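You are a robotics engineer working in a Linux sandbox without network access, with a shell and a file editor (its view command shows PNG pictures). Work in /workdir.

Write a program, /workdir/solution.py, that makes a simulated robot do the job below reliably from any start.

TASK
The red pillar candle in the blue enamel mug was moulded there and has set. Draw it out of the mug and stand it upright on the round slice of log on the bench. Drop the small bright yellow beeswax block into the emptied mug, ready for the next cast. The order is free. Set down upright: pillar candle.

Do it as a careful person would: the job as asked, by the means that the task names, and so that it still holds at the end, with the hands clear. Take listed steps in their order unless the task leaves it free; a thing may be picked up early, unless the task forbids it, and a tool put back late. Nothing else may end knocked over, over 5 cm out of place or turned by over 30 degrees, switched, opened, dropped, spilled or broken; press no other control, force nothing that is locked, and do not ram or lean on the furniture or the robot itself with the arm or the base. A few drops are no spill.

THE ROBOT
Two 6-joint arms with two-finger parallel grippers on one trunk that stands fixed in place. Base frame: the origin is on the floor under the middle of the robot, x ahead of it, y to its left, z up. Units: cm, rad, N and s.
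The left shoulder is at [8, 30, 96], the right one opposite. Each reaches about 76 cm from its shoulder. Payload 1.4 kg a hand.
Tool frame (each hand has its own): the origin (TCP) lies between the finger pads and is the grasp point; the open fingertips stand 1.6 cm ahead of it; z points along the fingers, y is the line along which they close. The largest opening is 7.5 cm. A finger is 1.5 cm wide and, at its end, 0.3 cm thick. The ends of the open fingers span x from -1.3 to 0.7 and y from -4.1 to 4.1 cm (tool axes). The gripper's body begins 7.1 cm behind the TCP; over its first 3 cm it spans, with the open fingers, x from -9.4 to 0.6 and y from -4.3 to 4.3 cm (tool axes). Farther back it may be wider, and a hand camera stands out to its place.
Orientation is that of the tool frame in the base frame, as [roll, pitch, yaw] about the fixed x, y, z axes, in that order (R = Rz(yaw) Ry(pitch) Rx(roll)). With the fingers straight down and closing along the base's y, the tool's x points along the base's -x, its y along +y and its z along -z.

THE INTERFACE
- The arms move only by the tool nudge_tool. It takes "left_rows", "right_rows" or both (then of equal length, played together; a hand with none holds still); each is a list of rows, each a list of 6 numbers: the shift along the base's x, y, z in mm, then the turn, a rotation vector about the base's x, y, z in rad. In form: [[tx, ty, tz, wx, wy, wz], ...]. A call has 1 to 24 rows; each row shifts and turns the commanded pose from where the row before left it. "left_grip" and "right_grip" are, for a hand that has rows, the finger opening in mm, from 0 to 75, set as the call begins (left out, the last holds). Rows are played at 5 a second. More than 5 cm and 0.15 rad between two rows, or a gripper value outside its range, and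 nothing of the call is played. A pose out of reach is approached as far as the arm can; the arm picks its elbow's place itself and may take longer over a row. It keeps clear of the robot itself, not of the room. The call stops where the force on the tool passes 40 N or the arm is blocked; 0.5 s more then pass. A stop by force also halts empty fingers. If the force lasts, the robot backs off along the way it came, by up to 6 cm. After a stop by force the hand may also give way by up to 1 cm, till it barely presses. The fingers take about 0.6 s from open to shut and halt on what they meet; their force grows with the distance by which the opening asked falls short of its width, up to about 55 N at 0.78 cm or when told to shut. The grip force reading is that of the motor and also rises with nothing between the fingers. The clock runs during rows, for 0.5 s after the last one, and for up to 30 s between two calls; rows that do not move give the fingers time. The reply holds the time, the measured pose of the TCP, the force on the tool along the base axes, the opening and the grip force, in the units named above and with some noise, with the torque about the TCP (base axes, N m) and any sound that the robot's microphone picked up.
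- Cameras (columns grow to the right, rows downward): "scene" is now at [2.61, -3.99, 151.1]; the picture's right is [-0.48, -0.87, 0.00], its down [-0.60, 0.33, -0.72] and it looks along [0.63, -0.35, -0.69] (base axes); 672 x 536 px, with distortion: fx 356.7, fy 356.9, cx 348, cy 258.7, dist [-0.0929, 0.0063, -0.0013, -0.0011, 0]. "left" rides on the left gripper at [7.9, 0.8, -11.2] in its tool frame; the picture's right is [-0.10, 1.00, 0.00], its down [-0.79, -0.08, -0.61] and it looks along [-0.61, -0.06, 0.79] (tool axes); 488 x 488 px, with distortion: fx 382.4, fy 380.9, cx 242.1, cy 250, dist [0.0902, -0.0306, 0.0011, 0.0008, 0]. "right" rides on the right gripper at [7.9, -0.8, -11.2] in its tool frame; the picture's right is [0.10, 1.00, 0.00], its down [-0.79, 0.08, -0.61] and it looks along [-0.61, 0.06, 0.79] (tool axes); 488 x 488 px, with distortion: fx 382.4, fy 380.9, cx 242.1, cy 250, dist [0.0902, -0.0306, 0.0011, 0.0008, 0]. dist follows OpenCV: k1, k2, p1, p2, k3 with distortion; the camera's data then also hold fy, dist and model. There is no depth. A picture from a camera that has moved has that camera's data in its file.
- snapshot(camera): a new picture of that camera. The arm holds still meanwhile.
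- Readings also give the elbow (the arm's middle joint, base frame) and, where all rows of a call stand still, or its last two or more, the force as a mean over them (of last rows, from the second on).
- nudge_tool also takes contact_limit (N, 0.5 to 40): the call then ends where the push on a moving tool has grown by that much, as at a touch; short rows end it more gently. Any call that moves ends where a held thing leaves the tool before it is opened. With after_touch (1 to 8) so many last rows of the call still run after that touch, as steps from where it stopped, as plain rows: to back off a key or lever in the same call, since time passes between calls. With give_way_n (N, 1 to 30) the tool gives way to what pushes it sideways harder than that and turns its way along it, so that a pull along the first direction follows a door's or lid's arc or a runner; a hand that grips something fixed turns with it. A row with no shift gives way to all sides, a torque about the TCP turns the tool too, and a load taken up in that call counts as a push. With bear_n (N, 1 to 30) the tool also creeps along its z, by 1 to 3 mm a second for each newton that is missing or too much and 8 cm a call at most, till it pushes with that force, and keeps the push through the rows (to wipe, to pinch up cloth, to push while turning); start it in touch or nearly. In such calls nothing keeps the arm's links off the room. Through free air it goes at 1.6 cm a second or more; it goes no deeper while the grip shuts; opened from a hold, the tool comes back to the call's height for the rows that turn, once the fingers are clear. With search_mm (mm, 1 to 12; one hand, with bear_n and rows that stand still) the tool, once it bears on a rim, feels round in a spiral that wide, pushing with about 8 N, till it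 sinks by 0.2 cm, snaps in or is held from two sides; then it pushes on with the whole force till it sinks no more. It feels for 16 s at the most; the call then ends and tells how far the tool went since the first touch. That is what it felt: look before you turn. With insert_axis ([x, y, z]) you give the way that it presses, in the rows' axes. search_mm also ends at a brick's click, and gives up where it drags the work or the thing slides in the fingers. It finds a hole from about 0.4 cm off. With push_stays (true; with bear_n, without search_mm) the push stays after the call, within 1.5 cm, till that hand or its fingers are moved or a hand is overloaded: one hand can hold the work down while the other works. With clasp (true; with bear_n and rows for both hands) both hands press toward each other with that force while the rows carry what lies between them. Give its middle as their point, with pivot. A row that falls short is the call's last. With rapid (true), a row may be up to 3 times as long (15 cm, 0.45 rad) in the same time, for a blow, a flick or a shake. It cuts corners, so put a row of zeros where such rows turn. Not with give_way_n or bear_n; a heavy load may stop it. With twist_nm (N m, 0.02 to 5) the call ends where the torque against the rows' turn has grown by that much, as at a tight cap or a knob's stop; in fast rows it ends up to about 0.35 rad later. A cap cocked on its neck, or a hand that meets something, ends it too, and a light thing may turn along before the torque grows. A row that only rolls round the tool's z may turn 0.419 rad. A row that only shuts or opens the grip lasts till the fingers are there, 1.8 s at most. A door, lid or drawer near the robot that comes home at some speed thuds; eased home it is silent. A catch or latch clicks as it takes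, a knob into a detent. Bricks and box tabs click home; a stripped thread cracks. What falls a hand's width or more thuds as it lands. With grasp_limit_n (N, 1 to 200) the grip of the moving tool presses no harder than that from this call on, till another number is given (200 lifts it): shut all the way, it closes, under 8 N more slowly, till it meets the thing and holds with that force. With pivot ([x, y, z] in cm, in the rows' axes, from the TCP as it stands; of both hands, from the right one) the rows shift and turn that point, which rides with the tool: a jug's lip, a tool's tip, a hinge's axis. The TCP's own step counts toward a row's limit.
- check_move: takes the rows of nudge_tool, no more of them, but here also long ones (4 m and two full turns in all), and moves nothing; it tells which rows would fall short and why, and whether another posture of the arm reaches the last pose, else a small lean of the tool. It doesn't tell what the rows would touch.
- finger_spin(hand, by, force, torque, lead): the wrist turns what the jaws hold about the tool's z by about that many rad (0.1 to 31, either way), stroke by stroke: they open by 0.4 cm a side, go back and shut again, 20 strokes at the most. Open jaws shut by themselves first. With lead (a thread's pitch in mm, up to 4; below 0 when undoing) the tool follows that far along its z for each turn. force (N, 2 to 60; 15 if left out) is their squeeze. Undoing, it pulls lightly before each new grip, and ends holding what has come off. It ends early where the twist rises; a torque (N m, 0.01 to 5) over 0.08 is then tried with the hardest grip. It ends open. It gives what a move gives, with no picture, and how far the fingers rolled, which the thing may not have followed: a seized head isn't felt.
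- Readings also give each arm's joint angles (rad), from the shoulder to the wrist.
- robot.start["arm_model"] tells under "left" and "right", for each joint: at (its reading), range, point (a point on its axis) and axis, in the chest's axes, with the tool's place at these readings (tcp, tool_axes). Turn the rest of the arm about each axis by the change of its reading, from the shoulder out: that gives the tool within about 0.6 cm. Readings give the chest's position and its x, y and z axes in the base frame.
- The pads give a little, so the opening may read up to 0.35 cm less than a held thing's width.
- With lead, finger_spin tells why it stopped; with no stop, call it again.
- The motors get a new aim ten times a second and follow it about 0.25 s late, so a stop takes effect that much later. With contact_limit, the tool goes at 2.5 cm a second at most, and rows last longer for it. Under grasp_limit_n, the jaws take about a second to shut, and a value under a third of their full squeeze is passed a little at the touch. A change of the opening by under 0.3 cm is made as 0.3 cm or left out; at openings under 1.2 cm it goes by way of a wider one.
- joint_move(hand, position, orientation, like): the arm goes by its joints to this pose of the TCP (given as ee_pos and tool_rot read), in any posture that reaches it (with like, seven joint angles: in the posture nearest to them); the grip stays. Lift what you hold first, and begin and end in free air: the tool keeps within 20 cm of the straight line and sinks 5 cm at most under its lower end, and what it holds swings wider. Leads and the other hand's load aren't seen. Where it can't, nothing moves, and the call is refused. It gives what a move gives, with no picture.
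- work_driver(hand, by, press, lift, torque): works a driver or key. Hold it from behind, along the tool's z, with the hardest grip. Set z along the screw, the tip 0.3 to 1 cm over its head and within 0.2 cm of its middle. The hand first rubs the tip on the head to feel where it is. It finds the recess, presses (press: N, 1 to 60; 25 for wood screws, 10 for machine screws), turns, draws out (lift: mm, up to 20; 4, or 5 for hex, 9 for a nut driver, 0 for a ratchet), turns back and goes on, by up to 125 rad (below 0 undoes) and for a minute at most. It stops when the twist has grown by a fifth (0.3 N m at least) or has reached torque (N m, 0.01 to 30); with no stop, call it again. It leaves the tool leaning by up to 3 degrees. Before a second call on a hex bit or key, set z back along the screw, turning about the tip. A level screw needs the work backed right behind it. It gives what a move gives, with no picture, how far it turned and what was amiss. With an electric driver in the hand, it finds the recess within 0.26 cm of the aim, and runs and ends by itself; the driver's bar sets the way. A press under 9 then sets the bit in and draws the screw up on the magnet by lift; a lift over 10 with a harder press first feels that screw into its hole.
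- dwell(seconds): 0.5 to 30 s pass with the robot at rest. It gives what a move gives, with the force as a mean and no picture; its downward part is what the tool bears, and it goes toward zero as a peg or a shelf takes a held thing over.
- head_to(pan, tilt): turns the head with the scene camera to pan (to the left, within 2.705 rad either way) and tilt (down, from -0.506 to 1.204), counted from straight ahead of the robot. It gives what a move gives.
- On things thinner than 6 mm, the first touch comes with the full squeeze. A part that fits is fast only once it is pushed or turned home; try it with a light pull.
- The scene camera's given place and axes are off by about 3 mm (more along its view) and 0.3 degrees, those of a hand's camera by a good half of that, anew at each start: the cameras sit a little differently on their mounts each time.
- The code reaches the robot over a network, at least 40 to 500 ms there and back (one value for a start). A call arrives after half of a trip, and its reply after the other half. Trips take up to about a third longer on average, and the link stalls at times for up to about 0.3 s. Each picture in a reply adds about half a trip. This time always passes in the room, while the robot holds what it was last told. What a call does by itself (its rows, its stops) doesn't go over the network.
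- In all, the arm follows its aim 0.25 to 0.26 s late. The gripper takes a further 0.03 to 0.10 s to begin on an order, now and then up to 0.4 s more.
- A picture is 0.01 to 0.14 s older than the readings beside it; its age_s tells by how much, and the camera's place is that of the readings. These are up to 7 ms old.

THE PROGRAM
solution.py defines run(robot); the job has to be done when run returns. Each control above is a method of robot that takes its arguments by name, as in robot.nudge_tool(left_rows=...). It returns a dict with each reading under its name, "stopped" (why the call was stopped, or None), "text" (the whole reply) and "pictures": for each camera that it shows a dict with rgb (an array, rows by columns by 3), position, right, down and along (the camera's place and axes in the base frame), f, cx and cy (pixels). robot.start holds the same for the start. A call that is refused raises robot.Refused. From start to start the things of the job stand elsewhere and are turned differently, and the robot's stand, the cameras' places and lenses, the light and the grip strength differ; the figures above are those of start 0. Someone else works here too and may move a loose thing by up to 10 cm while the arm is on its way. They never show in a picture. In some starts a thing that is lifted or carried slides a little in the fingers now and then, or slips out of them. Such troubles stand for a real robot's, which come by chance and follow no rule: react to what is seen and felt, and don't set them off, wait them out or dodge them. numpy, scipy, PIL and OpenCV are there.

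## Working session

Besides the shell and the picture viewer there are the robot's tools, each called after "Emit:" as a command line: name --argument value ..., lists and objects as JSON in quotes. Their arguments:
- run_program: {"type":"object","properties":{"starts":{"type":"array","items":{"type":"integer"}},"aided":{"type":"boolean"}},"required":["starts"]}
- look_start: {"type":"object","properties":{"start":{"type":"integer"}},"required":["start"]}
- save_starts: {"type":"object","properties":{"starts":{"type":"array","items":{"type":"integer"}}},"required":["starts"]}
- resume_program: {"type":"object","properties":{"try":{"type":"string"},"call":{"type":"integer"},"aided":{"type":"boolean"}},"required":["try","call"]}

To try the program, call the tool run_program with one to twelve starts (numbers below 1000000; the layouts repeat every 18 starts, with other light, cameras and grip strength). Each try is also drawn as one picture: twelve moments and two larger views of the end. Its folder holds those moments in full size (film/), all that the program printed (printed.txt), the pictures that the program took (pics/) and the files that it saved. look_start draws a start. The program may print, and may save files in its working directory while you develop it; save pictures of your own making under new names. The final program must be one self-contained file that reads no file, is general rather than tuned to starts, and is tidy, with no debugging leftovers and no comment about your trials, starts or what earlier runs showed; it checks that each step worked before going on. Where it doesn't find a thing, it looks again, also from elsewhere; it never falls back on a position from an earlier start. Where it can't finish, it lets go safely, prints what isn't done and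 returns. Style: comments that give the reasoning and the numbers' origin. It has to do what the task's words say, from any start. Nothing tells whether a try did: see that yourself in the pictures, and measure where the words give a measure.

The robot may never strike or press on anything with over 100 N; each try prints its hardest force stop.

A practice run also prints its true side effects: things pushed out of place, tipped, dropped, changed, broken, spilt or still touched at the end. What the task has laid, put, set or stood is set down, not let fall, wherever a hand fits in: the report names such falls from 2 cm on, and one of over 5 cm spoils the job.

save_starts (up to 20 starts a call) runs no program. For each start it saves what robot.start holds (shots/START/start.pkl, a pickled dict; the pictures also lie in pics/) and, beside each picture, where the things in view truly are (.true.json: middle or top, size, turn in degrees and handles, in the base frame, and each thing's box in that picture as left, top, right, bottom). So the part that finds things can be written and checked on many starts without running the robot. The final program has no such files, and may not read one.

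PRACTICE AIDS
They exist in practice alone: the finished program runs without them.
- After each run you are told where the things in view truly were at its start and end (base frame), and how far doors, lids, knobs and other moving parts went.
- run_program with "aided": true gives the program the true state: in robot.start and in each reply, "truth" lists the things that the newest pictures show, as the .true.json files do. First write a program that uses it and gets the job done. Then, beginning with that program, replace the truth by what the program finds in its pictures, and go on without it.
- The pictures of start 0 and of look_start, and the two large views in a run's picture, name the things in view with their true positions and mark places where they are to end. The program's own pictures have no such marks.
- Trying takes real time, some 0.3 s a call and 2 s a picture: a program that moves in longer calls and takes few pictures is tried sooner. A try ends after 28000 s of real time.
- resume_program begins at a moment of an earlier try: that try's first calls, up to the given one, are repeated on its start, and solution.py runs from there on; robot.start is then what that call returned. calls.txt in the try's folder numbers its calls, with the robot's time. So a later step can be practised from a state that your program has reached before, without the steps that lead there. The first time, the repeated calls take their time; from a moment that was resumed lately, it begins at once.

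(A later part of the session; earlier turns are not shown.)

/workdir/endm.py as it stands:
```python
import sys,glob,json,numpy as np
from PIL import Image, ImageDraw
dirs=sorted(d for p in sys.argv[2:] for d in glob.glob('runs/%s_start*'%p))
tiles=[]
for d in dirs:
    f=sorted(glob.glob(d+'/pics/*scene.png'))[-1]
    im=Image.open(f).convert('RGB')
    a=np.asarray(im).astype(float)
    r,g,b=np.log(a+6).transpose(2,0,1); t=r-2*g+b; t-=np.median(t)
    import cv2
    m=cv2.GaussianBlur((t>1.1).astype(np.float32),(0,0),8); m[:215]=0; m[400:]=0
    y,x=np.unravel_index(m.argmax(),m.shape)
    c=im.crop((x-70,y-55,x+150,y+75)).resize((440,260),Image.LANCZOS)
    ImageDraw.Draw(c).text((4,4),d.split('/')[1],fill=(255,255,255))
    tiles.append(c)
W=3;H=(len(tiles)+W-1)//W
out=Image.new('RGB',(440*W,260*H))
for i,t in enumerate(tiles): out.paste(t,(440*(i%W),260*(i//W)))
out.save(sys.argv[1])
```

Emit:
run_program --starts '[40417,128803,215566,307249,391182,468035,552718,640921,713384,806657,884290,971123]'

```text
start 40417: the program ran to its end; ended at 97 s after 62 calls; force stops 0; side effects: none; picture: runs/033_start40417/film.png
truly, at the start (base frame, cm): pillar candle middle [63.0, -12.3, 99.6], turned -90.0 degrees; plain log slice middle [59.4, 3.8, 92.7], turned -24.0 degrees; beeswax block middle [58.5, -34.0, 93.5], turned 51.0 degrees; wicked candle jar middle [60.0, 23.7, 95.5], turned -90.0 degrees; enamel mug middle [64.9, -12.3, 96.3], turned 0.0 degrees; beeswax block middle [68.5, 28.1, 73.0], turned -100.0 degrees; beeswax block middle [68.6, 37.0, 73.0], turned -98.0 degrees; beeswax block middle [68.3, 19.2, 73.0], turned -97.0 degrees; craft drawer middle [73.3, 11.0, 74.5], slid to 0.0 (shut 0.0, open 42.0); electric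 branding iron middle [79.2, -28.0, 95.6], turned 0.0 degrees; branding iron switch middle [82.0, -28.0, 99.4], turned to -0.0 degrees (shut 0.0, open 50.0); wire wheel switch middle [72.0, -60.0, 95.0], turned to -0.0 degrees (shut 0.0, open 50.0)
truly, at the end (base frame, cm): pillar candle middle [59.6, 4.2, 100.4], turned -73.0 degrees; plain log slice middle [59.4, 3.8, 92.7], turned -24.0 degrees; beeswax block middle [63.3, -12.0, 95.9], turned 20.0 degrees; old horseshoe middle [59.7, -48.0, 92.5], turned -90.0 degrees; birdhouse front middle [60.0, 68.0, 92.9], turned 2.0 degrees; wicked candle jar middle [60.0, 23.7, 95.5], turned -90.0 degrees; polish slurry jug middle [61.0, -75.8, 96.0], turned -90.0 degrees; wire wheel switch middle [72.0, -60.0, 95.0], turned to -0.0 degrees (shut 0.0, open 50.0)
truly, parts that move: craft drawer slides from 0 (shut) to 420 (open) mm: 0 at the start, 0 to 0 on the way, 0 at the end; branding iron switch turns from 0 (shut) to 50 (open) degrees: -0 at the start, -0 to -0 on the way, -0 at the end; wire wheel switch turns from 0 (shut) to 50 (open) degrees: -0 at the start, -0 to -0 on the way, -0 at the end; tumbler switch turns from 0 (shut) to 50 (open) degrees: 0 at the start, 0 to 0 on the way, 0 at the end; tumbler lid turns from 0 (shut) to 100 (open) degrees: -0 at the start, -0 to -0 on the way, -0 at the end; wax melter dial turns from 0 (shut) to 90 (open) degrees: 0 at the start, 0 to 0 on the way, 0 at the end; wax spigot turns from 0 (shut) to 80 (open) degrees: 0 at the start, 0 to 0 on the way, 0 at the end; wire brush wheel turns from 0 (shut) to 360 (open) degrees: 0 at the start, 0 to 0 on the way, 0 at the end
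Done: the candle stands on the log and the block is in the mug.

start 128803: the program ran to its end; ended at 96 s after 58 calls; force stops 0; side effects: none; picture: runs/033_start128803/film.png
truly, at the start (base frame, cm): pillar candle middle [68.0, 7.7, 99.6], turned -90.0 degrees; plain log slice middle [65.5, 28.4, 92.7], turned 58.0 degrees; beeswax block middle [60.5, -4.9, 93.5], turned -158.0 degrees; wicked candle jar middle [65.0, 43.7, 95.5], turned -90.0 degrees; enamel mug middle [69.9, 7.7, 96.3], turned 0.0 degrees; birdhouse front middle [65.0, 63.0, 92.9], turned 2.0 degrees
truly, at the end (base frame, cm): pillar candle middle [65.9, 29.0, 100.4], turned -72.0 degrees; plain log slice middle [65.5, 28.4, 92.7], turned 57.0 degrees; beeswax block middle [67.0, 7.7, 95.6], turned -165.0 degrees; wicked candle jar middle [65.0, 43.7, 95.5], turned -90.0 degrees; old horseshoe middle [64.7, -53.0, 92.5], turned -90.0 degrees; birdhouse front middle [65.0, 63.0, 92.9], turned 2.0 degrees
truly, parts that move: wax spigot turns from 0 (shut) to 80 (open) degrees: 0 at the start, 0 to 0 on the way, 0 at the end; wax melter dial turns from 0 (shut) to 90 (open) degrees: 0 at the start, 0 to 0 on the way, 0 at the end; craft drawer slides from 0 (shut) to 420 (open) mm: 0 at the start, 0 to 0 on the way, 0 at the end; tumbler lid turns from 0 (shut) to 100 (open) degrees: -0 at the start, -0 to -0 on the way, -0 at the end; drill press ram slides from 0 (shut) to 80 (open) mm: -0 at the start, -0 to -0 on the way, -0 at the end; drill press switch turns from 0 (shut) to 50 (open) degrees: -0 at the start, -0 to -0 on the way, -0 at the end; drill press lever turns from 0 (shut) to 85 (open) degrees: -0 at the start, -0 to -0 on the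 way, -0 at the end; tumbler switch turns from 0 (shut) to 50 (open) degrees: 0 at the start, 0 to 0 on the way, 0 at the end
Done: the candle stands on the log and the block is in the mug.

start 215566: the program ran to its end; ended at 103 s after 60 calls; force stops 0; side effects: none; picture: runs/033_start215566/film.png
truly, at the start (base frame, cm): pillar candle middle [63.0, -14.4, 99.6], turned -90.0 degrees; plain log slice middle [67.4, 10.2, 92.7], turned 82.0 degrees; beeswax block middle [54.6, -33.1, 93.5], turned 53.0 degrees; wicked candle jar middle [60.0, 21.6, 95.5], turned -90.0 degrees; enamel mug middle [64.9, -14.4, 96.3], turned 0.0 degrees; beeswax block middle [68.6, 32.0, 73.0], turned -98.0 degrees; beeswax block middle [68.5, 23.1, 73.0], turned -100.0 degrees; beeswax block middle [68.5, -22.1, 73.0], turned -94.0 degrees; beeswax block middle [68.4, -13.2, 73.0], turned -90.0 degrees; birdhouse front middle [60.0, 63.0, 92.9], turned 2.0 degrees; electric branding iron middle [79.2, -33.0, 95.6], turned 0.0 degrees; craft drawer middle [73.3, 6.0, 74.5], slid to 0.0 (shut 0.0, open 42.0)
truly, at the end (base frame, cm): pillar candle middle [67.9, 9.9, 100.4], turned -71.0 degrees; plain log slice middle [67.4, 10.2, 92.7], turned 82.0 degrees; beeswax block middle [62.6, -15.6, 95.6], turned -12.0 degrees; old horseshoe middle [59.7, -53.0, 92.5], turned -90.0 degrees; birdhouse front middle [60.0, 63.0, 92.9], turned 2.0 degrees; wicked candle jar middle [60.0, 21.6, 95.5], turned -90.0 degrees
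truly, parts that move: craft drawer slides from 0 (shut) to 420 (open) mm: 0 at the start, 0 to 0 on the way, 0 at the end; tumbler lid turns from 0 (shut) to 100 (open) degrees: -0 at the start, -0 to -0 on the way, -0 at the end; wax spigot turns from 0 (shut) to 80 (open) degrees: 0 at the start, 0 to 0 on the way, 0 at the end; wax melter dial turns from 0 (shut) to 90 (open) degrees: 0 at the start, 0 to 0 on the way, 0 at the end; tumbler switch turns from 0 (shut) to 50 (open) degrees: 0 at the start, 0 to 0 on the way, 0 at the end; branding iron switch turns from 0 (shut) to 50 (open) degrees: -0 at the start, -0 to -0 on the way, -0 at the end
Done: the candle stands on the log and the block is in the mug.

start 307249: the program ran to its end; ended at 99 s after 56 calls; force stops 0; side effects: none; picture: runs/033_start307249/film.png
truly, at the start (base frame, cm): pillar candle middle [63.0, -12.3, 99.6], turned -90.0 degrees; plain log slice middle [59.4, 3.8, 92.7], turned -24.0 degrees; beeswax block middle [58.5, -34.0, 93.5], turned 51.0 degrees; wicked candle jar middle [60.0, 23.7, 95.5], turned -90.0 degrees; enamel mug middle [64.9, -12.3, 96.3], turned 0.0 degrees; beeswax block middle [68.5, 28.1, 73.0], turned -100.0 degrees; beeswax block middle [68.6, 37.0, 73.0], turned -98.0 degrees; beeswax block middle [68.3, 19.2, 73.0], turned -97.0 degrees; craft drawer middle [73.3, 11.0, 74.5], slid to 0.0 (shut 0.0, open 42.0); electric branding iron middle [79.2, -28.0, 95.6], turned 0.0 degrees; birdhouse front middle [60.0, 68.0, 92.9], turned 2.0 degrees
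truly, at the end (base frame, cm): pillar candle middle [59.8, 4.2, 100.4], turned -73.0 degrees; plain log slice middle [59.4, 3.8, 92.7], turned -24.0 degrees; beeswax block middle [63.2, -12.3, 95.8], turned 20.0 degrees; old horseshoe middle [59.7, -48.0, 92.5], turned -90.0 degrees; birdhouse front middle [60.0, 68.0, 92.9], turned 2.0 degrees; wicked candle jar middle [60.0, 23.7, 95.5], turned -90.0 degrees; polish slurry jug middle [61.0, -75.8, 96.0], turned -90.0 degrees
truly, parts that move: craft drawer slides from 0 (shut) to 420 (open) mm: 0 at the start, 0 to 0 on the way, 0 at the end; wire wheel switch turns from 0 (shut) to 50 (open) degrees: -0 at the start, -0 to -0 on the way, -0 at the end; tumbler lid turns from 0 (shut) to 100 (open) degrees: -0 at the start, -0 to -0 on the way, -0 at the end; branding iron switch turns from 0 (shut) to 50 (open) degrees: -0 at the start, -0 to -0 on the way, -0 at the end; wax melter dial turns from 0 (shut) to 90 (open) degrees: 0 at the start, 0 to 0 on the way, 0 at the end; wax spigot turns from 0 (shut) to 80 (open) degrees: 0 at the start, 0 to 0 on the way, 0 at the end; wire brush wheel turns from 0 (shut) to 360 (open) degrees: 0 at the start, 0 to 0 on the way, 0 at the end; tumbler switch turns from 0 (shut) to 50 (open) degrees: 0 at the start, 0 to 0 on the way, 0 at the end
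Done: the candle stands on the log and the block is in the mug.

start 391182: the program ran to its end; ended at 89 s after 57 calls; force stops 0; side effects: none; picture: runs/033_start391182/film.png
truly, at the start (base frame, cm): pillar candle middle [63.0, -10.7, 99.6], turned -90.0 degrees; plain log slice middle [67.3, 8.7, 92.7], turned 163.0 degrees; beeswax block middle [57.1, -34.3, 93.5], turned 131.0 degrees; wicked candle jar middle [60.0, 25.3, 95.5], turned -90.0 degrees; enamel mug middle [64.9, -10.7, 96.3], turned 0.0 degrees; beeswax block middle [68.5, 28.1, 73.0], turned -100.0 degrees; beeswax block middle [68.6, 37.0, 73.0], turned -98.0 degrees; beeswax block middle [68.3, 19.2, 73.0], turned -97.0 degrees; craft drawer middle [73.3, 11.0, 74.5], slid to 0.0 (shut 0.0, open 42.0); electric branding iron middle [79.2, -28.0, 95.6], turned 0.0 degrees; birdhouse front middle [60.0, 68.0, 92.9], turned 2.0 degrees; wire wheel switch middle [72.0, -60.0, 95.0], turned to -0.0 degrees (shut 0.0, open 50.0)
truly, at the end (base frame, cm): pillar candle middle [67.4, 8.5, 100.4], turned -74.0 degrees; plain log slice middle [67.3, 8.7, 92.7], turned 163.0 degrees; beeswax block middle [62.3, -11.9, 95.6], turned 170.0 degrees; old horseshoe middle [59.7, -48.0, 92.5], turned -90.0 degrees; birdhouse front middle [60.0, 68.0, 92.9], turned 2.0 degrees; wicked candle jar middle [60.0, 25.3, 95.5], turned -90.0 degrees; polish slurry jug middle [61.0, -75.8, 96.0], turned -90.0 degrees; wire wheel switch middle [72.0, -60.0, 95.0], turned to -0.0 degrees (shut 0.0, open 50.0)
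truly, parts that move: craft drawer slides from 0 (shut) to 420 (open) mm: 0 at the start, 0 to 0 on the way, 0 at the end; wire wheel switch turns from 0 (shut) to 50 (open) degrees: -0 at the start, -0 to -0 on the way, -0 at the end; tumbler lid turns from 0 (shut) to 100 (open) degrees: -0 at the start, -0 to -0 on the way, -0 at the end; wax spigot turns from 0 (shut) to 80 (open) degrees: 0 at the start, 0 to 0 on the way, 0 at the end; wax melter dial turns from 0 (shut) to 90 (open) degrees: 0 at the start, 0 to 0 on the way, 0 at the end; wire brush wheel turns from 0 (shut) to 360 (open) degrees: 0 at the start, 0 to 0 on the way, 0 at the end; branding iron switch turns from 0 (shut) to 50 (open) degrees: -0 at the start, -0 to -0 on the way, -0 at the end
Done: the candle stands on the log and the block is in the mug.

start 468035: the program ran to its end; ended at 165 s after 103 calls; force stops 0; side effects: none; picture: runs/033_start468035/film.png
truly, at the start (base frame, cm): pillar candle middle [72.6, -12.0, 99.6], turned -90.0 degrees; plain log slice middle [70.4, 6.5, 92.7], turned 105.0 degrees; beeswax block middle [60.8, -30.9, 93.5], turned 85.0 degrees; wicked candle jar middle [69.6, 24.0, 95.5], turned -90.0 degrees; birdhouse front middle [65.0, 58.0, 92.9], turned 2.0 degrees; old horseshoe middle [64.7, -58.0, 92.5], turned -90.0 degrees; enamel mug middle [74.5, -12.0, 96.3], turned 0.0 degrees
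truly, at the end (base frame, cm): pillar candle middle [70.4, 6.4, 100.4], turned -67.0 degrees; plain log slice middle [70.4, 6.5, 92.7], turned 105.0 degrees; beeswax block middle [72.4, -11.9, 95.8], turned 15.0 degrees; birdhouse front middle [65.0, 58.0, 92.9], turned 2.0 degrees; old horseshoe middle [64.7, -58.0, 92.5], turned -90.0 degrees
truly, parts that move: tumbler switch turns from 0 (shut) to 50 (open) degrees: 0 at the start, 0 to 0 on the way, 0 at the end; branding iron switch turns from 0 (shut) to 50 (open) degrees: -0 at the start, -0 to -0 on the way, -0 at the end; tumbler lid turns from 0 (shut) to 100 (open) degrees: -0 at the start, -0 to -0 on the way, -0 at the end; craft drawer slides from 0 (shut) to 420 (open) mm: 0 at the start, 0 to 0 on the way, 0 at the end; wax spigot turns from 0 (shut) to 80 (open) degrees: 0 at the start, 0 to 0 on the way, 0 at the end; wax melter dial turns from 0 (shut) to 90 (open) degrees: 0 at the start, 0 to 0 on the way, 0 at the end; wire wheel switch turns from 0 (shut) to 50 (open) degrees: -0 at the start, -0 to -0 on the way, -0 at the end
Done: the candle stands on the log and the block is in the mug.

start 552718: the program ran to its end; ended at 103 s after 60 calls; force stops 0; side effects: none; picture: runs/033_start552718/film.png
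truly, at the start (base frame, cm): pillar candle middle [63.0, -13.8, 99.6], turned -90.0 degrees; plain log slice middle [60.2, 5.1, 92.7], turned -35.0 degrees; wicked candle jar middle [60.0, 22.2, 95.5], turned -90.0 degrees; enamel mug middle [64.9, -13.8, 96.3], turned 0.0 degrees; beeswax block middle [68.5, -22.1, 73.0], turned -94.0 degrees; electric branding iron middle [79.2, -33.0, 95.6], turned 0.0 degrees; craft drawer middle [73.3, 6.0, 74.5], slid to 0.0 (shut 0.0, open 42.0)
truly, at the end (base frame, cm): pillar candle middle [60.5, 5.5, 100.4], turned -73.0 degrees; plain log slice middle [60.2, 5.1, 92.7], turned -35.0 degrees; beeswax block middle [63.6, -14.8, 95.6], turned -1.0 degrees; old horseshoe middle [59.7, -53.0, 92.5], turned -90.0 degrees; birdhouse front middle [60.0, 63.0, 92.9], turned 2.0 degrees; wicked candle jar middle [60.0, 22.2, 95.5], turned -90.0 degrees
truly, parts that move: craft drawer slides from 0 (shut) to 420 (open) mm: 0 at the start, 0 to 0 on the way, 0 at the end; tumbler lid turns from 0 (shut) to 100 (open) degrees: -0 at the start, -0 to -0 on the way, -0 at the end; wax melter dial turns from 0 (shut) to 90 (open) degrees: 0 at the start, 0 to 0 on the way, 0 at the end; wax spigot turns from 0 (shut) to 80 (open) degrees: 0 at the start, 0 to 0 on the way, 0 at the end; wire wheel switch turns from 0 (shut) to 50 (open) degrees: -0 at the start, -0 to -0 on the way, -0 at the end; tumbler switch turns from 0 (shut) to 50 (open) degrees: 0 at the start, 0 to 0 on the way, 0 at the end
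Done: the candle stands on the log and the block is in the mug.

start 640921: the program ran to its end; ended at 103 s after 58 calls; force stops 0; side effects: none; picture: runs/033_start640921/film.png
truly, at the start (base frame, cm): pillar candle middle [68.0, 7.7, 99.6], turned -90.0 degrees; plain log slice middle [65.5, 28.4, 92.7], turned 58.0 degrees; beeswax block middle [60.5, -4.9, 93.5], turned -158.0 degrees; wicked candle jar middle [65.0, 43.7, 95.5], turned -90.0 degrees; old horseshoe middle [64.7, -53.0, 92.5], turned -90.0 degrees; enamel mug middle [69.9, 7.7, 96.3], turned 0.0 degrees; birdhouse front middle [65.0, 63.0, 92.9], turned 2.0 degrees
truly, at the end (base frame, cm): pillar candle middle [65.7, 29.1, 100.4], turned -72.0 degrees; plain log slice middle [65.5, 28.4, 92.7], turned 58.0 degrees; beeswax block middle [67.2, 6.6, 95.6], turned 170.0 degrees; wicked candle jar middle [65.0, 43.7, 95.5], turned -90.0 degrees; old horseshoe middle [64.7, -53.0, 92.5], turned -90.0 degrees; birdhouse front middle [65.0, 63.0, 92.9], turned 2.0 degrees
truly, parts that move: wax spigot turns from 0 (shut) to 80 (open) degrees: 0 at the start, 0 to 0 on the way, 0 at the end; wax melter dial turns from 0 (shut) to 90 (open) degrees: 0 at the start, 0 to 0 on the way, 0 at the end; craft drawer slides from 0 (shut) to 420 (open) mm: 0 at the start, 0 to 0 on the way, 0 at the end; tumbler lid turns from 0 (shut) to 100 (open) degrees: -0 at the start, -0 to -0 on the way, -0 at the end; drill press ram slides from 0 (shut) to 80 (open) mm: -0 at the start, -0 to -0 on the way, -0 at the end; drill press switch turns from 0 (shut) to 50 (open) degrees: -0 at the start, -0 to -0 on the way, -0 at the end; drill press lever turns from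 0 (shut) to 85 (open) degrees: -0 at the start, -0 to -0 on the way, -0 at the end; tumbler switch turns from 0 (shut) to 50 (open) degrees: 0 at the start, 0 to 0 on the way, 0 at the end
Done: the candle stands on the log and the block is in the mug.

start 713384: the program ran to its end; ended at 103 s after 58 calls; force stops 0; side effects: none; picture: runs/033_start713384/film.png
truly, at the start (base frame, cm): pillar candle middle [59.2, -12.0, 99.6], turned -90.0 degrees; plain log slice middle [67.9, 13.4, 92.7], turned -24.0 degrees; beeswax block middle [55.5, -24.1, 93.5], turned 80.0 degrees; wicked candle jar middle [56.2, 24.0, 95.5], turned -90.0 degrees; enamel mug middle [61.1, -12.0, 96.3], turned 0.0 degrees; beeswax block middle [68.6, 27.0, 73.0], turned -98.0 degrees; beeswax block middle [68.5, 36.1, 73.0], turned -100.0 degrees; birdhouse front middle [60.0, 58.0, 92.9], turned 2.0 degrees; old horseshoe middle [59.7, -58.0, 92.5], turned -90.0 degrees; electric branding iron middle [79.2, -38.0, 95.6], turned 0.0 degrees; branding iron switch middle [82.0, -38.0, 99.4], turned to -0.0 degrees (shut 0.0, open 50.0)
truly, at the end (base frame, cm): pillar candle middle [68.4, 12.7, 100.4], turned -67.0 degrees; plain log slice middle [67.9, 13.4, 92.7], turned -24.0 degrees; beeswax block middle [57.8, -11.6, 95.6], turned 33.0 degrees; birdhouse front middle [60.0, 58.0, 92.9], turned 2.0 degrees; old horseshoe middle [59.7, -58.0, 92.5], turned -90.0 degrees; wicked candle jar middle [56.2, 24.0, 95.5], turned -90.0 degrees; birch block middle [60.0, 78.0, 94.5], turned -86.0 degrees
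truly, parts that move: branding iron switch turns from 0 (shut) to 50 (open) degrees: -0 at the start, -0 to -0 on the way, -0 at the end; tumbler switch turns from 0 (shut) to 50 (open) degrees: 0 at the start, 0 to 0 on the way, 0 at the end; wax spigot turns from 0 (shut) to 80 (open) degrees: 0 at the start, 0 to 0 on the way, 0 at the end; craft drawer slides from 0 (shut) to 420 (open) mm: 0 at the start, 0 to 0 on the way, 0 at the end; tumbler lid turns from 0 (shut) to 100 (open) degrees: -0 at the start, -0 to -0 on the way, -0 at the end; wax melter dial turns from 0 (shut) to 90 (open) degrees: 0 at the start, 0 to 0 on the way, 0 at the end; drill press ram slides from 0 (shut) to 80 (open) mm: -0 at the start, -0 to -0 on the way, -0 at the end
Done: the candle stands on the log and the block is in the mug.

start 806657: the program ran to its end; ended at 108 s after 57 calls; force stops 0; side effects: none; picture: runs/033_start806657/film.png
truly, at the start (base frame, cm): pillar candle middle [63.0, -21.9, 99.6], turned -90.0 degrees; plain log slice middle [66.1, -0.7, 92.7], turned 32.0 degrees; enamel mug middle [64.9, -21.9, 96.3], turned 0.0 degrees; wicked candle jar middle [60.0, 14.1, 95.5], turned -90.0 degrees; beeswax block middle [68.5, -27.1, 73.0], turned -94.0 degrees; beeswax block middle [68.6, 27.0, 73.0], turned -98.0 degrees; birdhouse front middle [60.0, 58.0, 92.9], turned 2.0 degrees; beeswax block middle [68.4, -18.2, 73.0], turned -90.0 degrees; beeswax block middle [68.5, 18.1, 73.0], turned -100.0 degrees; old horseshoe middle [59.7, -58.0, 92.5], turned -90.0 degrees; electric branding iron middle [79.2, -38.0, 95.6], turned 0.0 degrees; branding iron switch middle [82.0, -38.0, 99.4], turned to -0.0 degrees (shut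 0.0, open 50.0)
truly, at the end (base frame, cm): pillar candle middle [66.3, -0.6, 100.4], turned -72.0 degrees; plain log slice middle [66.1, -0.7, 92.7], turned 32.0 degrees; beeswax block middle [62.4, -20.7, 95.6], turned -145.0 degrees; birdhouse front middle [60.0, 58.0, 92.9], turned 2.0 degrees; old horseshoe middle [59.7, -58.0, 92.5], turned -90.0 degrees; enamel mug middle [64.9, -21.8, 96.3], turned 0.0 degrees
truly, parts that move: branding iron switch turns from 0 (shut) to 50 (open) degrees: -0 at the start, -0 to -0 on the way, -0 at the end; tumbler switch turns from 0 (shut) to 50 (open) degrees: 0 at the start, 0 to 0 on the way, 0 at the end; tumbler lid turns from 0 (shut) to 100 (open) degrees: -0 at the start, -0 to -0 on the way, -0 at the end; craft drawer slides from 0 (shut) to 420 (open) mm: 0 at the start, 0 to 0 on the way, 0 at the end; wax melter dial turns from 0 (shut) to 90 (open) degrees: 0 at the start, 0 to 0 on the way, 0 at the end; wax spigot turns from 0 (shut) to 80 (open) degrees: 0 at the start, 0 to 0 on the way, 0 at the end; wire wheel switch turns from 0 (shut) to 50 (open) degrees: -0 at the start, -0 to -0 on the way, -0 at the end
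Done: the candle stands on the log and the block is in the mug.

start 884290: the program ran to its end; ended at 135 s after 78 calls; force stops 0; side effects: none; picture: runs/033_start884290/film.png
truly, at the start (base frame, cm): pillar candle middle [70.4, -7.0, 99.6], turned -90.0 degrees; plain log slice middle [58.8, 9.8, 92.7], turned -162.0 degrees; beeswax block middle [59.0, -12.6, 93.5], turned -173.0 degrees; wicked candle jar middle [67.4, 29.0, 95.5], turned -90.0 degrees; beeswax block middle [68.6, 32.0, 73.0], turned -98.0 degrees; beeswax block middle [68.5, 23.1, 73.0], turned -100.0 degrees; beeswax block middle [68.5, 41.1, 73.0], turned -100.0 degrees; birdhouse front middle [60.0, 63.0, 92.9], turned 2.0 degrees; enamel mug middle [72.3, -7.0, 96.3], turned 0.0 degrees; electric branding iron middle [79.2, -33.0, 95.6], turned 0.0 degrees; craft drawer middle [73.3, 6.0, 74.5], slid to 0.0 (shut 0.0, open 42.0); branding iron switch middle [82.0, -33.0, 99.4], turned to -0.0 degrees (shut 0.0, open 50.0)
truly, at the end (base frame, cm): pillar candle middle [59.0, 9.4, 100.4], turned -64.0 degrees; plain log slice middle [58.9, 9.9, 92.7], turned -162.0 degrees; beeswax block middle [69.7, -8.2, 95.6], turned 166.0 degrees; old horseshoe middle [59.7, -53.0, 92.5], turned -90.0 degrees; birdhouse front middle [60.0, 63.0, 92.9], turned 2.0 degrees; wicked candle jar middle [67.4, 29.0, 95.5], turned -90.0 degrees
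truly, parts that move: craft drawer slides from 0 (shut) to 420 (open) mm: 0 at the start, 0 to 0 on the way, 0 at the end; branding iron switch turns from 0 (shut) to 50 (open) degrees: -0 at the start, -0 to -0 on the way, -0 at the end; tumbler lid turns from 0 (shut) to 100 (open) degrees: -0 at the start, -0 to -0 on the way, -0 at the end; wax melter dial turns from 0 (shut) to 90 (open) degrees: 0 at the start, 0 to 0 on the way, 0 at the end; wax spigot turns from 0 (shut) to 80 (open) degrees: 0 at the start, 0 to 0 on the way, 0 at the end; tumbler switch turns from 0 (shut) to 50 (open) degrees: 0 at the start, 0 to 0 on the way, 0 at the end
Looking again: the right arm stopped: stopped in row 7 (right hand): the held thing left the tool; the commanded pose is now the measured one
Done: the candle stands on the log and the block is in the mug.

start 971123: the program ran to its end; ended at 94 s after 57 calls; force stops 0; side effects: none; picture: runs/033_start971123/film.png
truly, at the start (base frame, cm): pillar candle middle [63.0, -21.9, 99.6], turned -90.0 degrees; plain log slice middle [66.1, -0.7, 92.7], turned 32.0 degrees; beeswax block middle [54.4, -36.8, 93.5], turned -105.0 degrees; enamel mug middle [64.9, -21.9, 96.3], turned 0.0 degrees; wicked candle jar middle [60.0, 14.1, 95.5], turned -90.0 degrees; beeswax block middle [68.5, -27.1, 73.0], turned -94.0 degrees; beeswax block middle [68.4, -18.2, 73.0], turned -90.0 degrees; old horseshoe middle [59.7, -58.0, 92.5], turned -90.0 degrees; electric branding iron middle [79.2, -38.0, 95.6], turned 0.0 degrees; branding iron switch middle [82.0, -38.0, 99.4], turned to -0.0 degrees (shut 0.0, open 50.0)
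truly, at the end (base frame, cm): pillar candle middle [66.0, 0.0, 100.4], turned -71.0 degrees; plain log slice middle [66.1, -0.7, 92.7], turned 32.0 degrees; beeswax block middle [62.1, -20.8, 95.6], turned -145.0 degrees; birdhouse front middle [60.0, 58.0, 92.9], turned 2.0 degrees; old horseshoe middle [59.7, -58.0, 92.5], turned -90.0 degrees; enamel mug middle [64.8, -21.8, 96.3], turned 0.0 degrees; birch block middle [60.0, 78.0, 94.5], turned -86.0 degrees
truly, parts that move: branding iron switch turns from 0 (shut) to 50 (open) degrees: -0 at the start, -0 to -0 on the way, -0 at the end; tumbler switch turns from 0 (shut) to 50 (open) degrees: 0 at the start, 0 to 0 on the way, 0 at the end; tumbler lid turns from 0 (shut) to 100 (open) degrees: -0 at the start, -0 to -0 on the way, -0 at the end; craft drawer slides from 0 (shut) to 420 (open) mm: 0 at the start, 0 to 0 on the way, 0 at the end; wax melter dial turns from 0 (shut) to 90 (open) degrees: 0 at the start, 0 to 0 on the way, 0 at the end; wax spigot turns from 0 (shut) to 80 (open) degrees: 0 at the start, 0 to 0 on the way, 0 at the end; wire wheel switch turns from 0 (shut) to 50 (open) degrees: -0 at the start, -0 to -0 on the way, -0 at the end
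Done: the candle stands on the log and the block is in the mug.
```

```bash
cd /workdir && python endm.py end_d.png 033; cat runs/033_start884290/calls.txt | tr '\n' ';' | cut -c1-2200; echo; ls runs/033_start884290/pics runs/033_start884290/film | tr '\n' ' '; echo; grep -L -x "Done: the candle stands on the log and the block is in the mug." runs/03[123]_*/printed.txt; grep -H "Looking" runs/03[123]_*/printed.txt; md5sum solution.py good_v4.py; grep -n -E "open\(|truth|pickle|imwrite|\.save\(|TODO|debug" solution.py
```

```text
1 3.1 s nudge_tool;2 6.2 s nudge_tool;3 7.6 s head_to;4 7.8 s snapshot;5 12.8 s nudge_tool;6 14.2 s nudge_tool;7 14.5 s snapshot;8 16.3 s nudge_tool;9 16.5 s snapshot;10 18.4 s nudge_tool;11 18.6 s snapshot;12 20.4 s nudge_tool;13 22.2 s nudge_tool;14 24.3 s nudge_tool;15 26.4 s nudge_tool;16 26.6 s snapshot;17 29.2 s nudge_tool;18 30.1 s joint_move;19 31.2 s nudge_tool;20 33.1 s nudge_tool;21 35.5 s nudge_tool;22 36.8 s nudge_tool;23 41.1 s nudge_tool;24 41.3 s snapshot;25 46.2 s nudge_tool;26 47.5 s nudge_tool;27 47.8 s snapshot;28 49.8 s nudge_tool;29 50.0 s snapshot;30 51.9 s nudge_tool;31 52.0 s snapshot;32 53.9 s nudge_tool;33 55.6 s nudge_tool;34 57.9 s nudge_tool;35 60.1 s nudge_tool;36 60.3 s snapshot;37 62.5 s nudge_tool;38 62.7 s snapshot;39 67.9 s nudge_tool;40 70.2 s nudge_tool;41 70.4 s snapshot;42 70.8 s snapshot;43 73.0 s nudge_tool;44 74.5 s nudge_tool;45 76.6 s nudge_tool;46 79.0 s nudge_tool;47 80.1 s nudge_tool;48 81.8 s nudge_tool;49 84.1 s nudge_tool;50 85.4 s nudge_tool;51 90.2 s nudge_tool;52 91.1 s nudge_tool;53 91.3 s snapshot;54 94.0 s nudge_tool;55 97.7 s nudge_tool;56 99.2 s nudge_tool;57 99.4 s snapshot;58 101.7 s nudge_tool;59 101.8 s snapshot;60 103.7 s nudge_tool;61 104.8 s nudge_tool;62 105.9 s nudge_tool;63 107.0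 s nudge_tool;64 108.8 s nudge_tool;65 110.3 s nudge_tool;66 111.9 s nudge_tool;67 113.8 s nudge_tool;68 116.0 s nudge_tool;69 117.3 s nudge_tool;70 117.5 s snapshot;71 120.6 s nudge_tool;72 122.9 s nudge_tool;73 124.6 s nudge_tool;74 126.4 s nudge_tool;75 128.1 s nudge_tool;76 129.8 s nudge_tool;77 134.3 s nudge_tool;78 134.6 s snapshot;

runs/033_start884290/film: 00_0s.png 01_8s.png 02_24s.png 03_35s.png 04_41s.png 05_60s.png 06_70s.png 07_90s.png 08_98s.png 09_110s.png 10_134s.png 11_135s.png  runs/033_start884290/pics: 000_left.json 000_left.png 000_right.json 000_right.png 000_scene.json 000_scene.png 005_scene.json 005_scene.png 009_right.json 009_right.png 011_right.json 011_right.png 014_right.json 014_right.png 020_right.json 020_right.png 031_scene.json 031_scene.png 035_right.json 035_right.png 037_right.json 037_right.png 039_right.json 039_right.png 046_right.json 046_right.png 048_right.json 048_right.png 052_scene.json 052_scene.png 053_right.json 053_right.png 067_scene.json 067_scene.png 072_right.json 072_right.png 074_right.json 074_right.png 088_right.json 088_right.png 098_scene.json 098_scene.png 
runs/033_start884290/printed.txt:Looking again: the right arm stopped: stopped in row 7 (right hand): the held thing left the tool; the commanded pose is now the measured one
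bbeef5ca12fb5b71bfa647526de6e29b  solution.py
bbeef5ca12fb5b71bfa647526de6e29b  good_v4.py
```

View /workdir/runs/033_start884290/film.png

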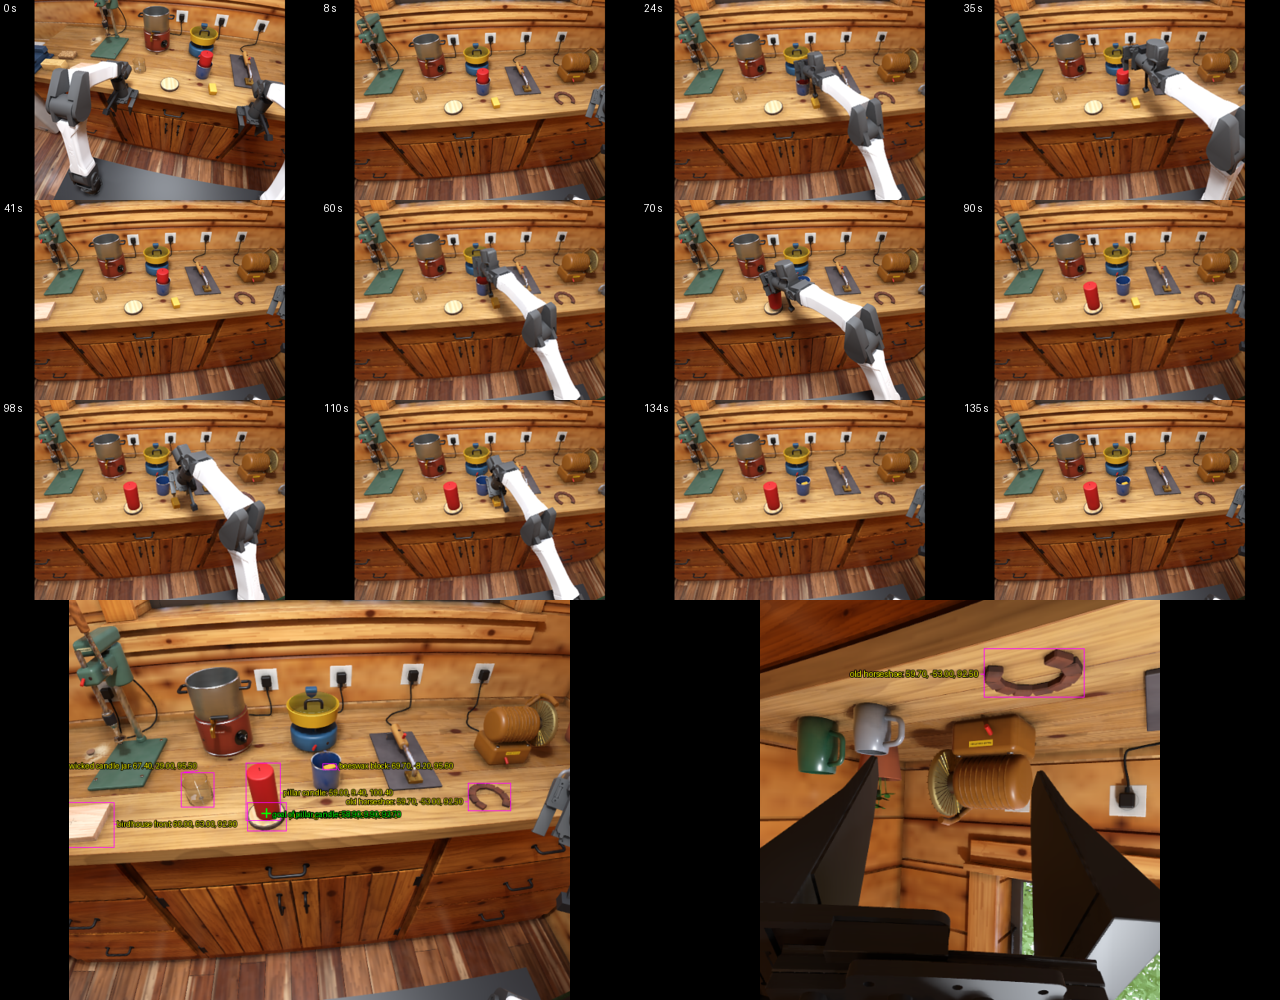

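View /workdir/end_d.png

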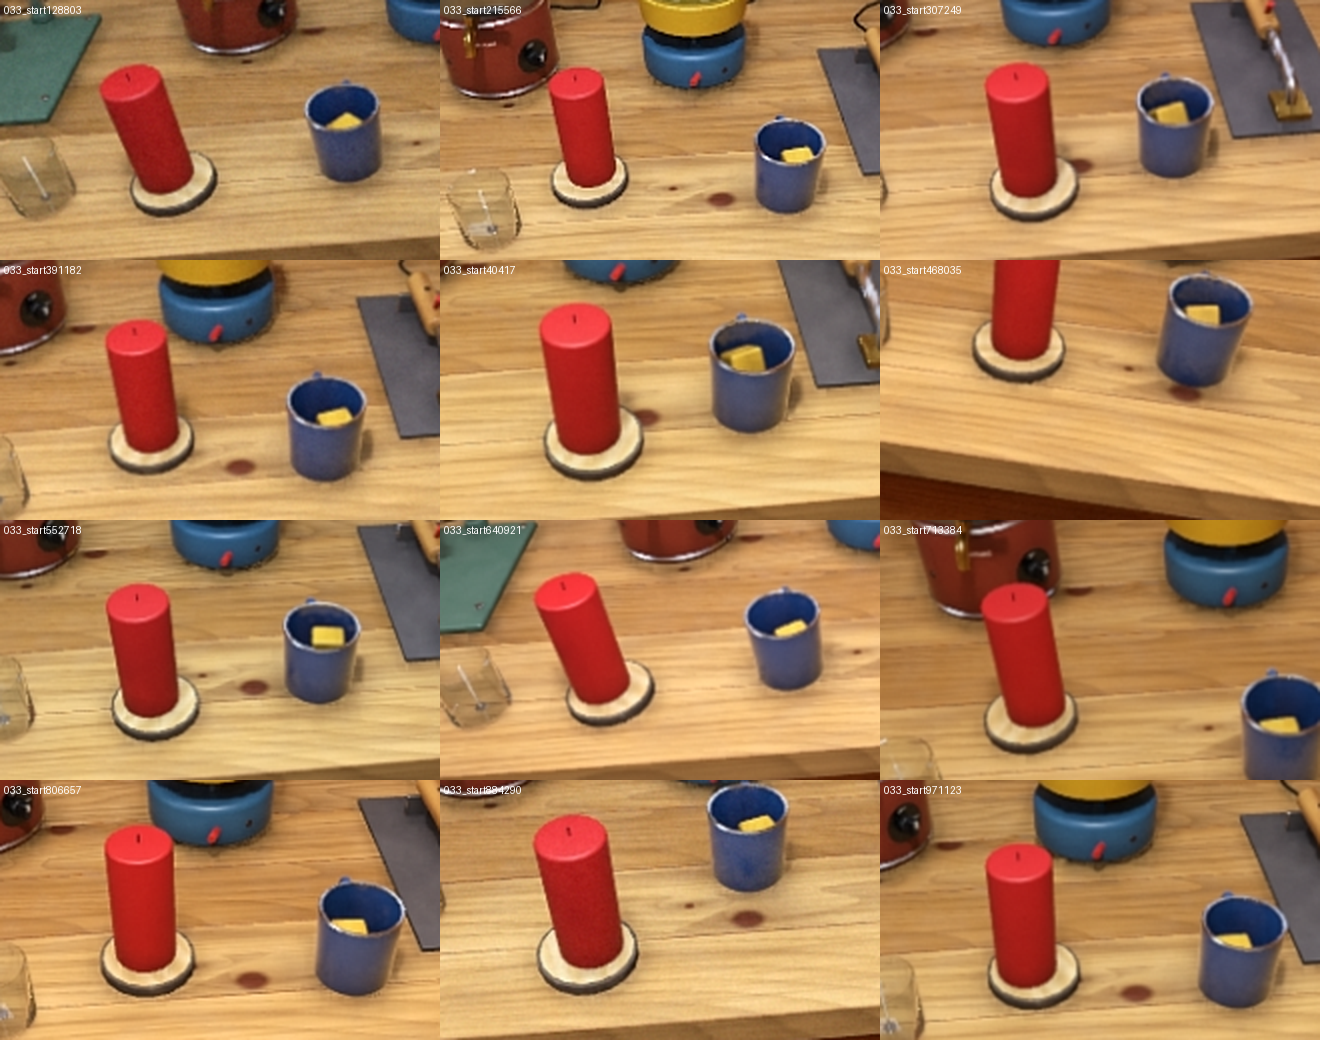

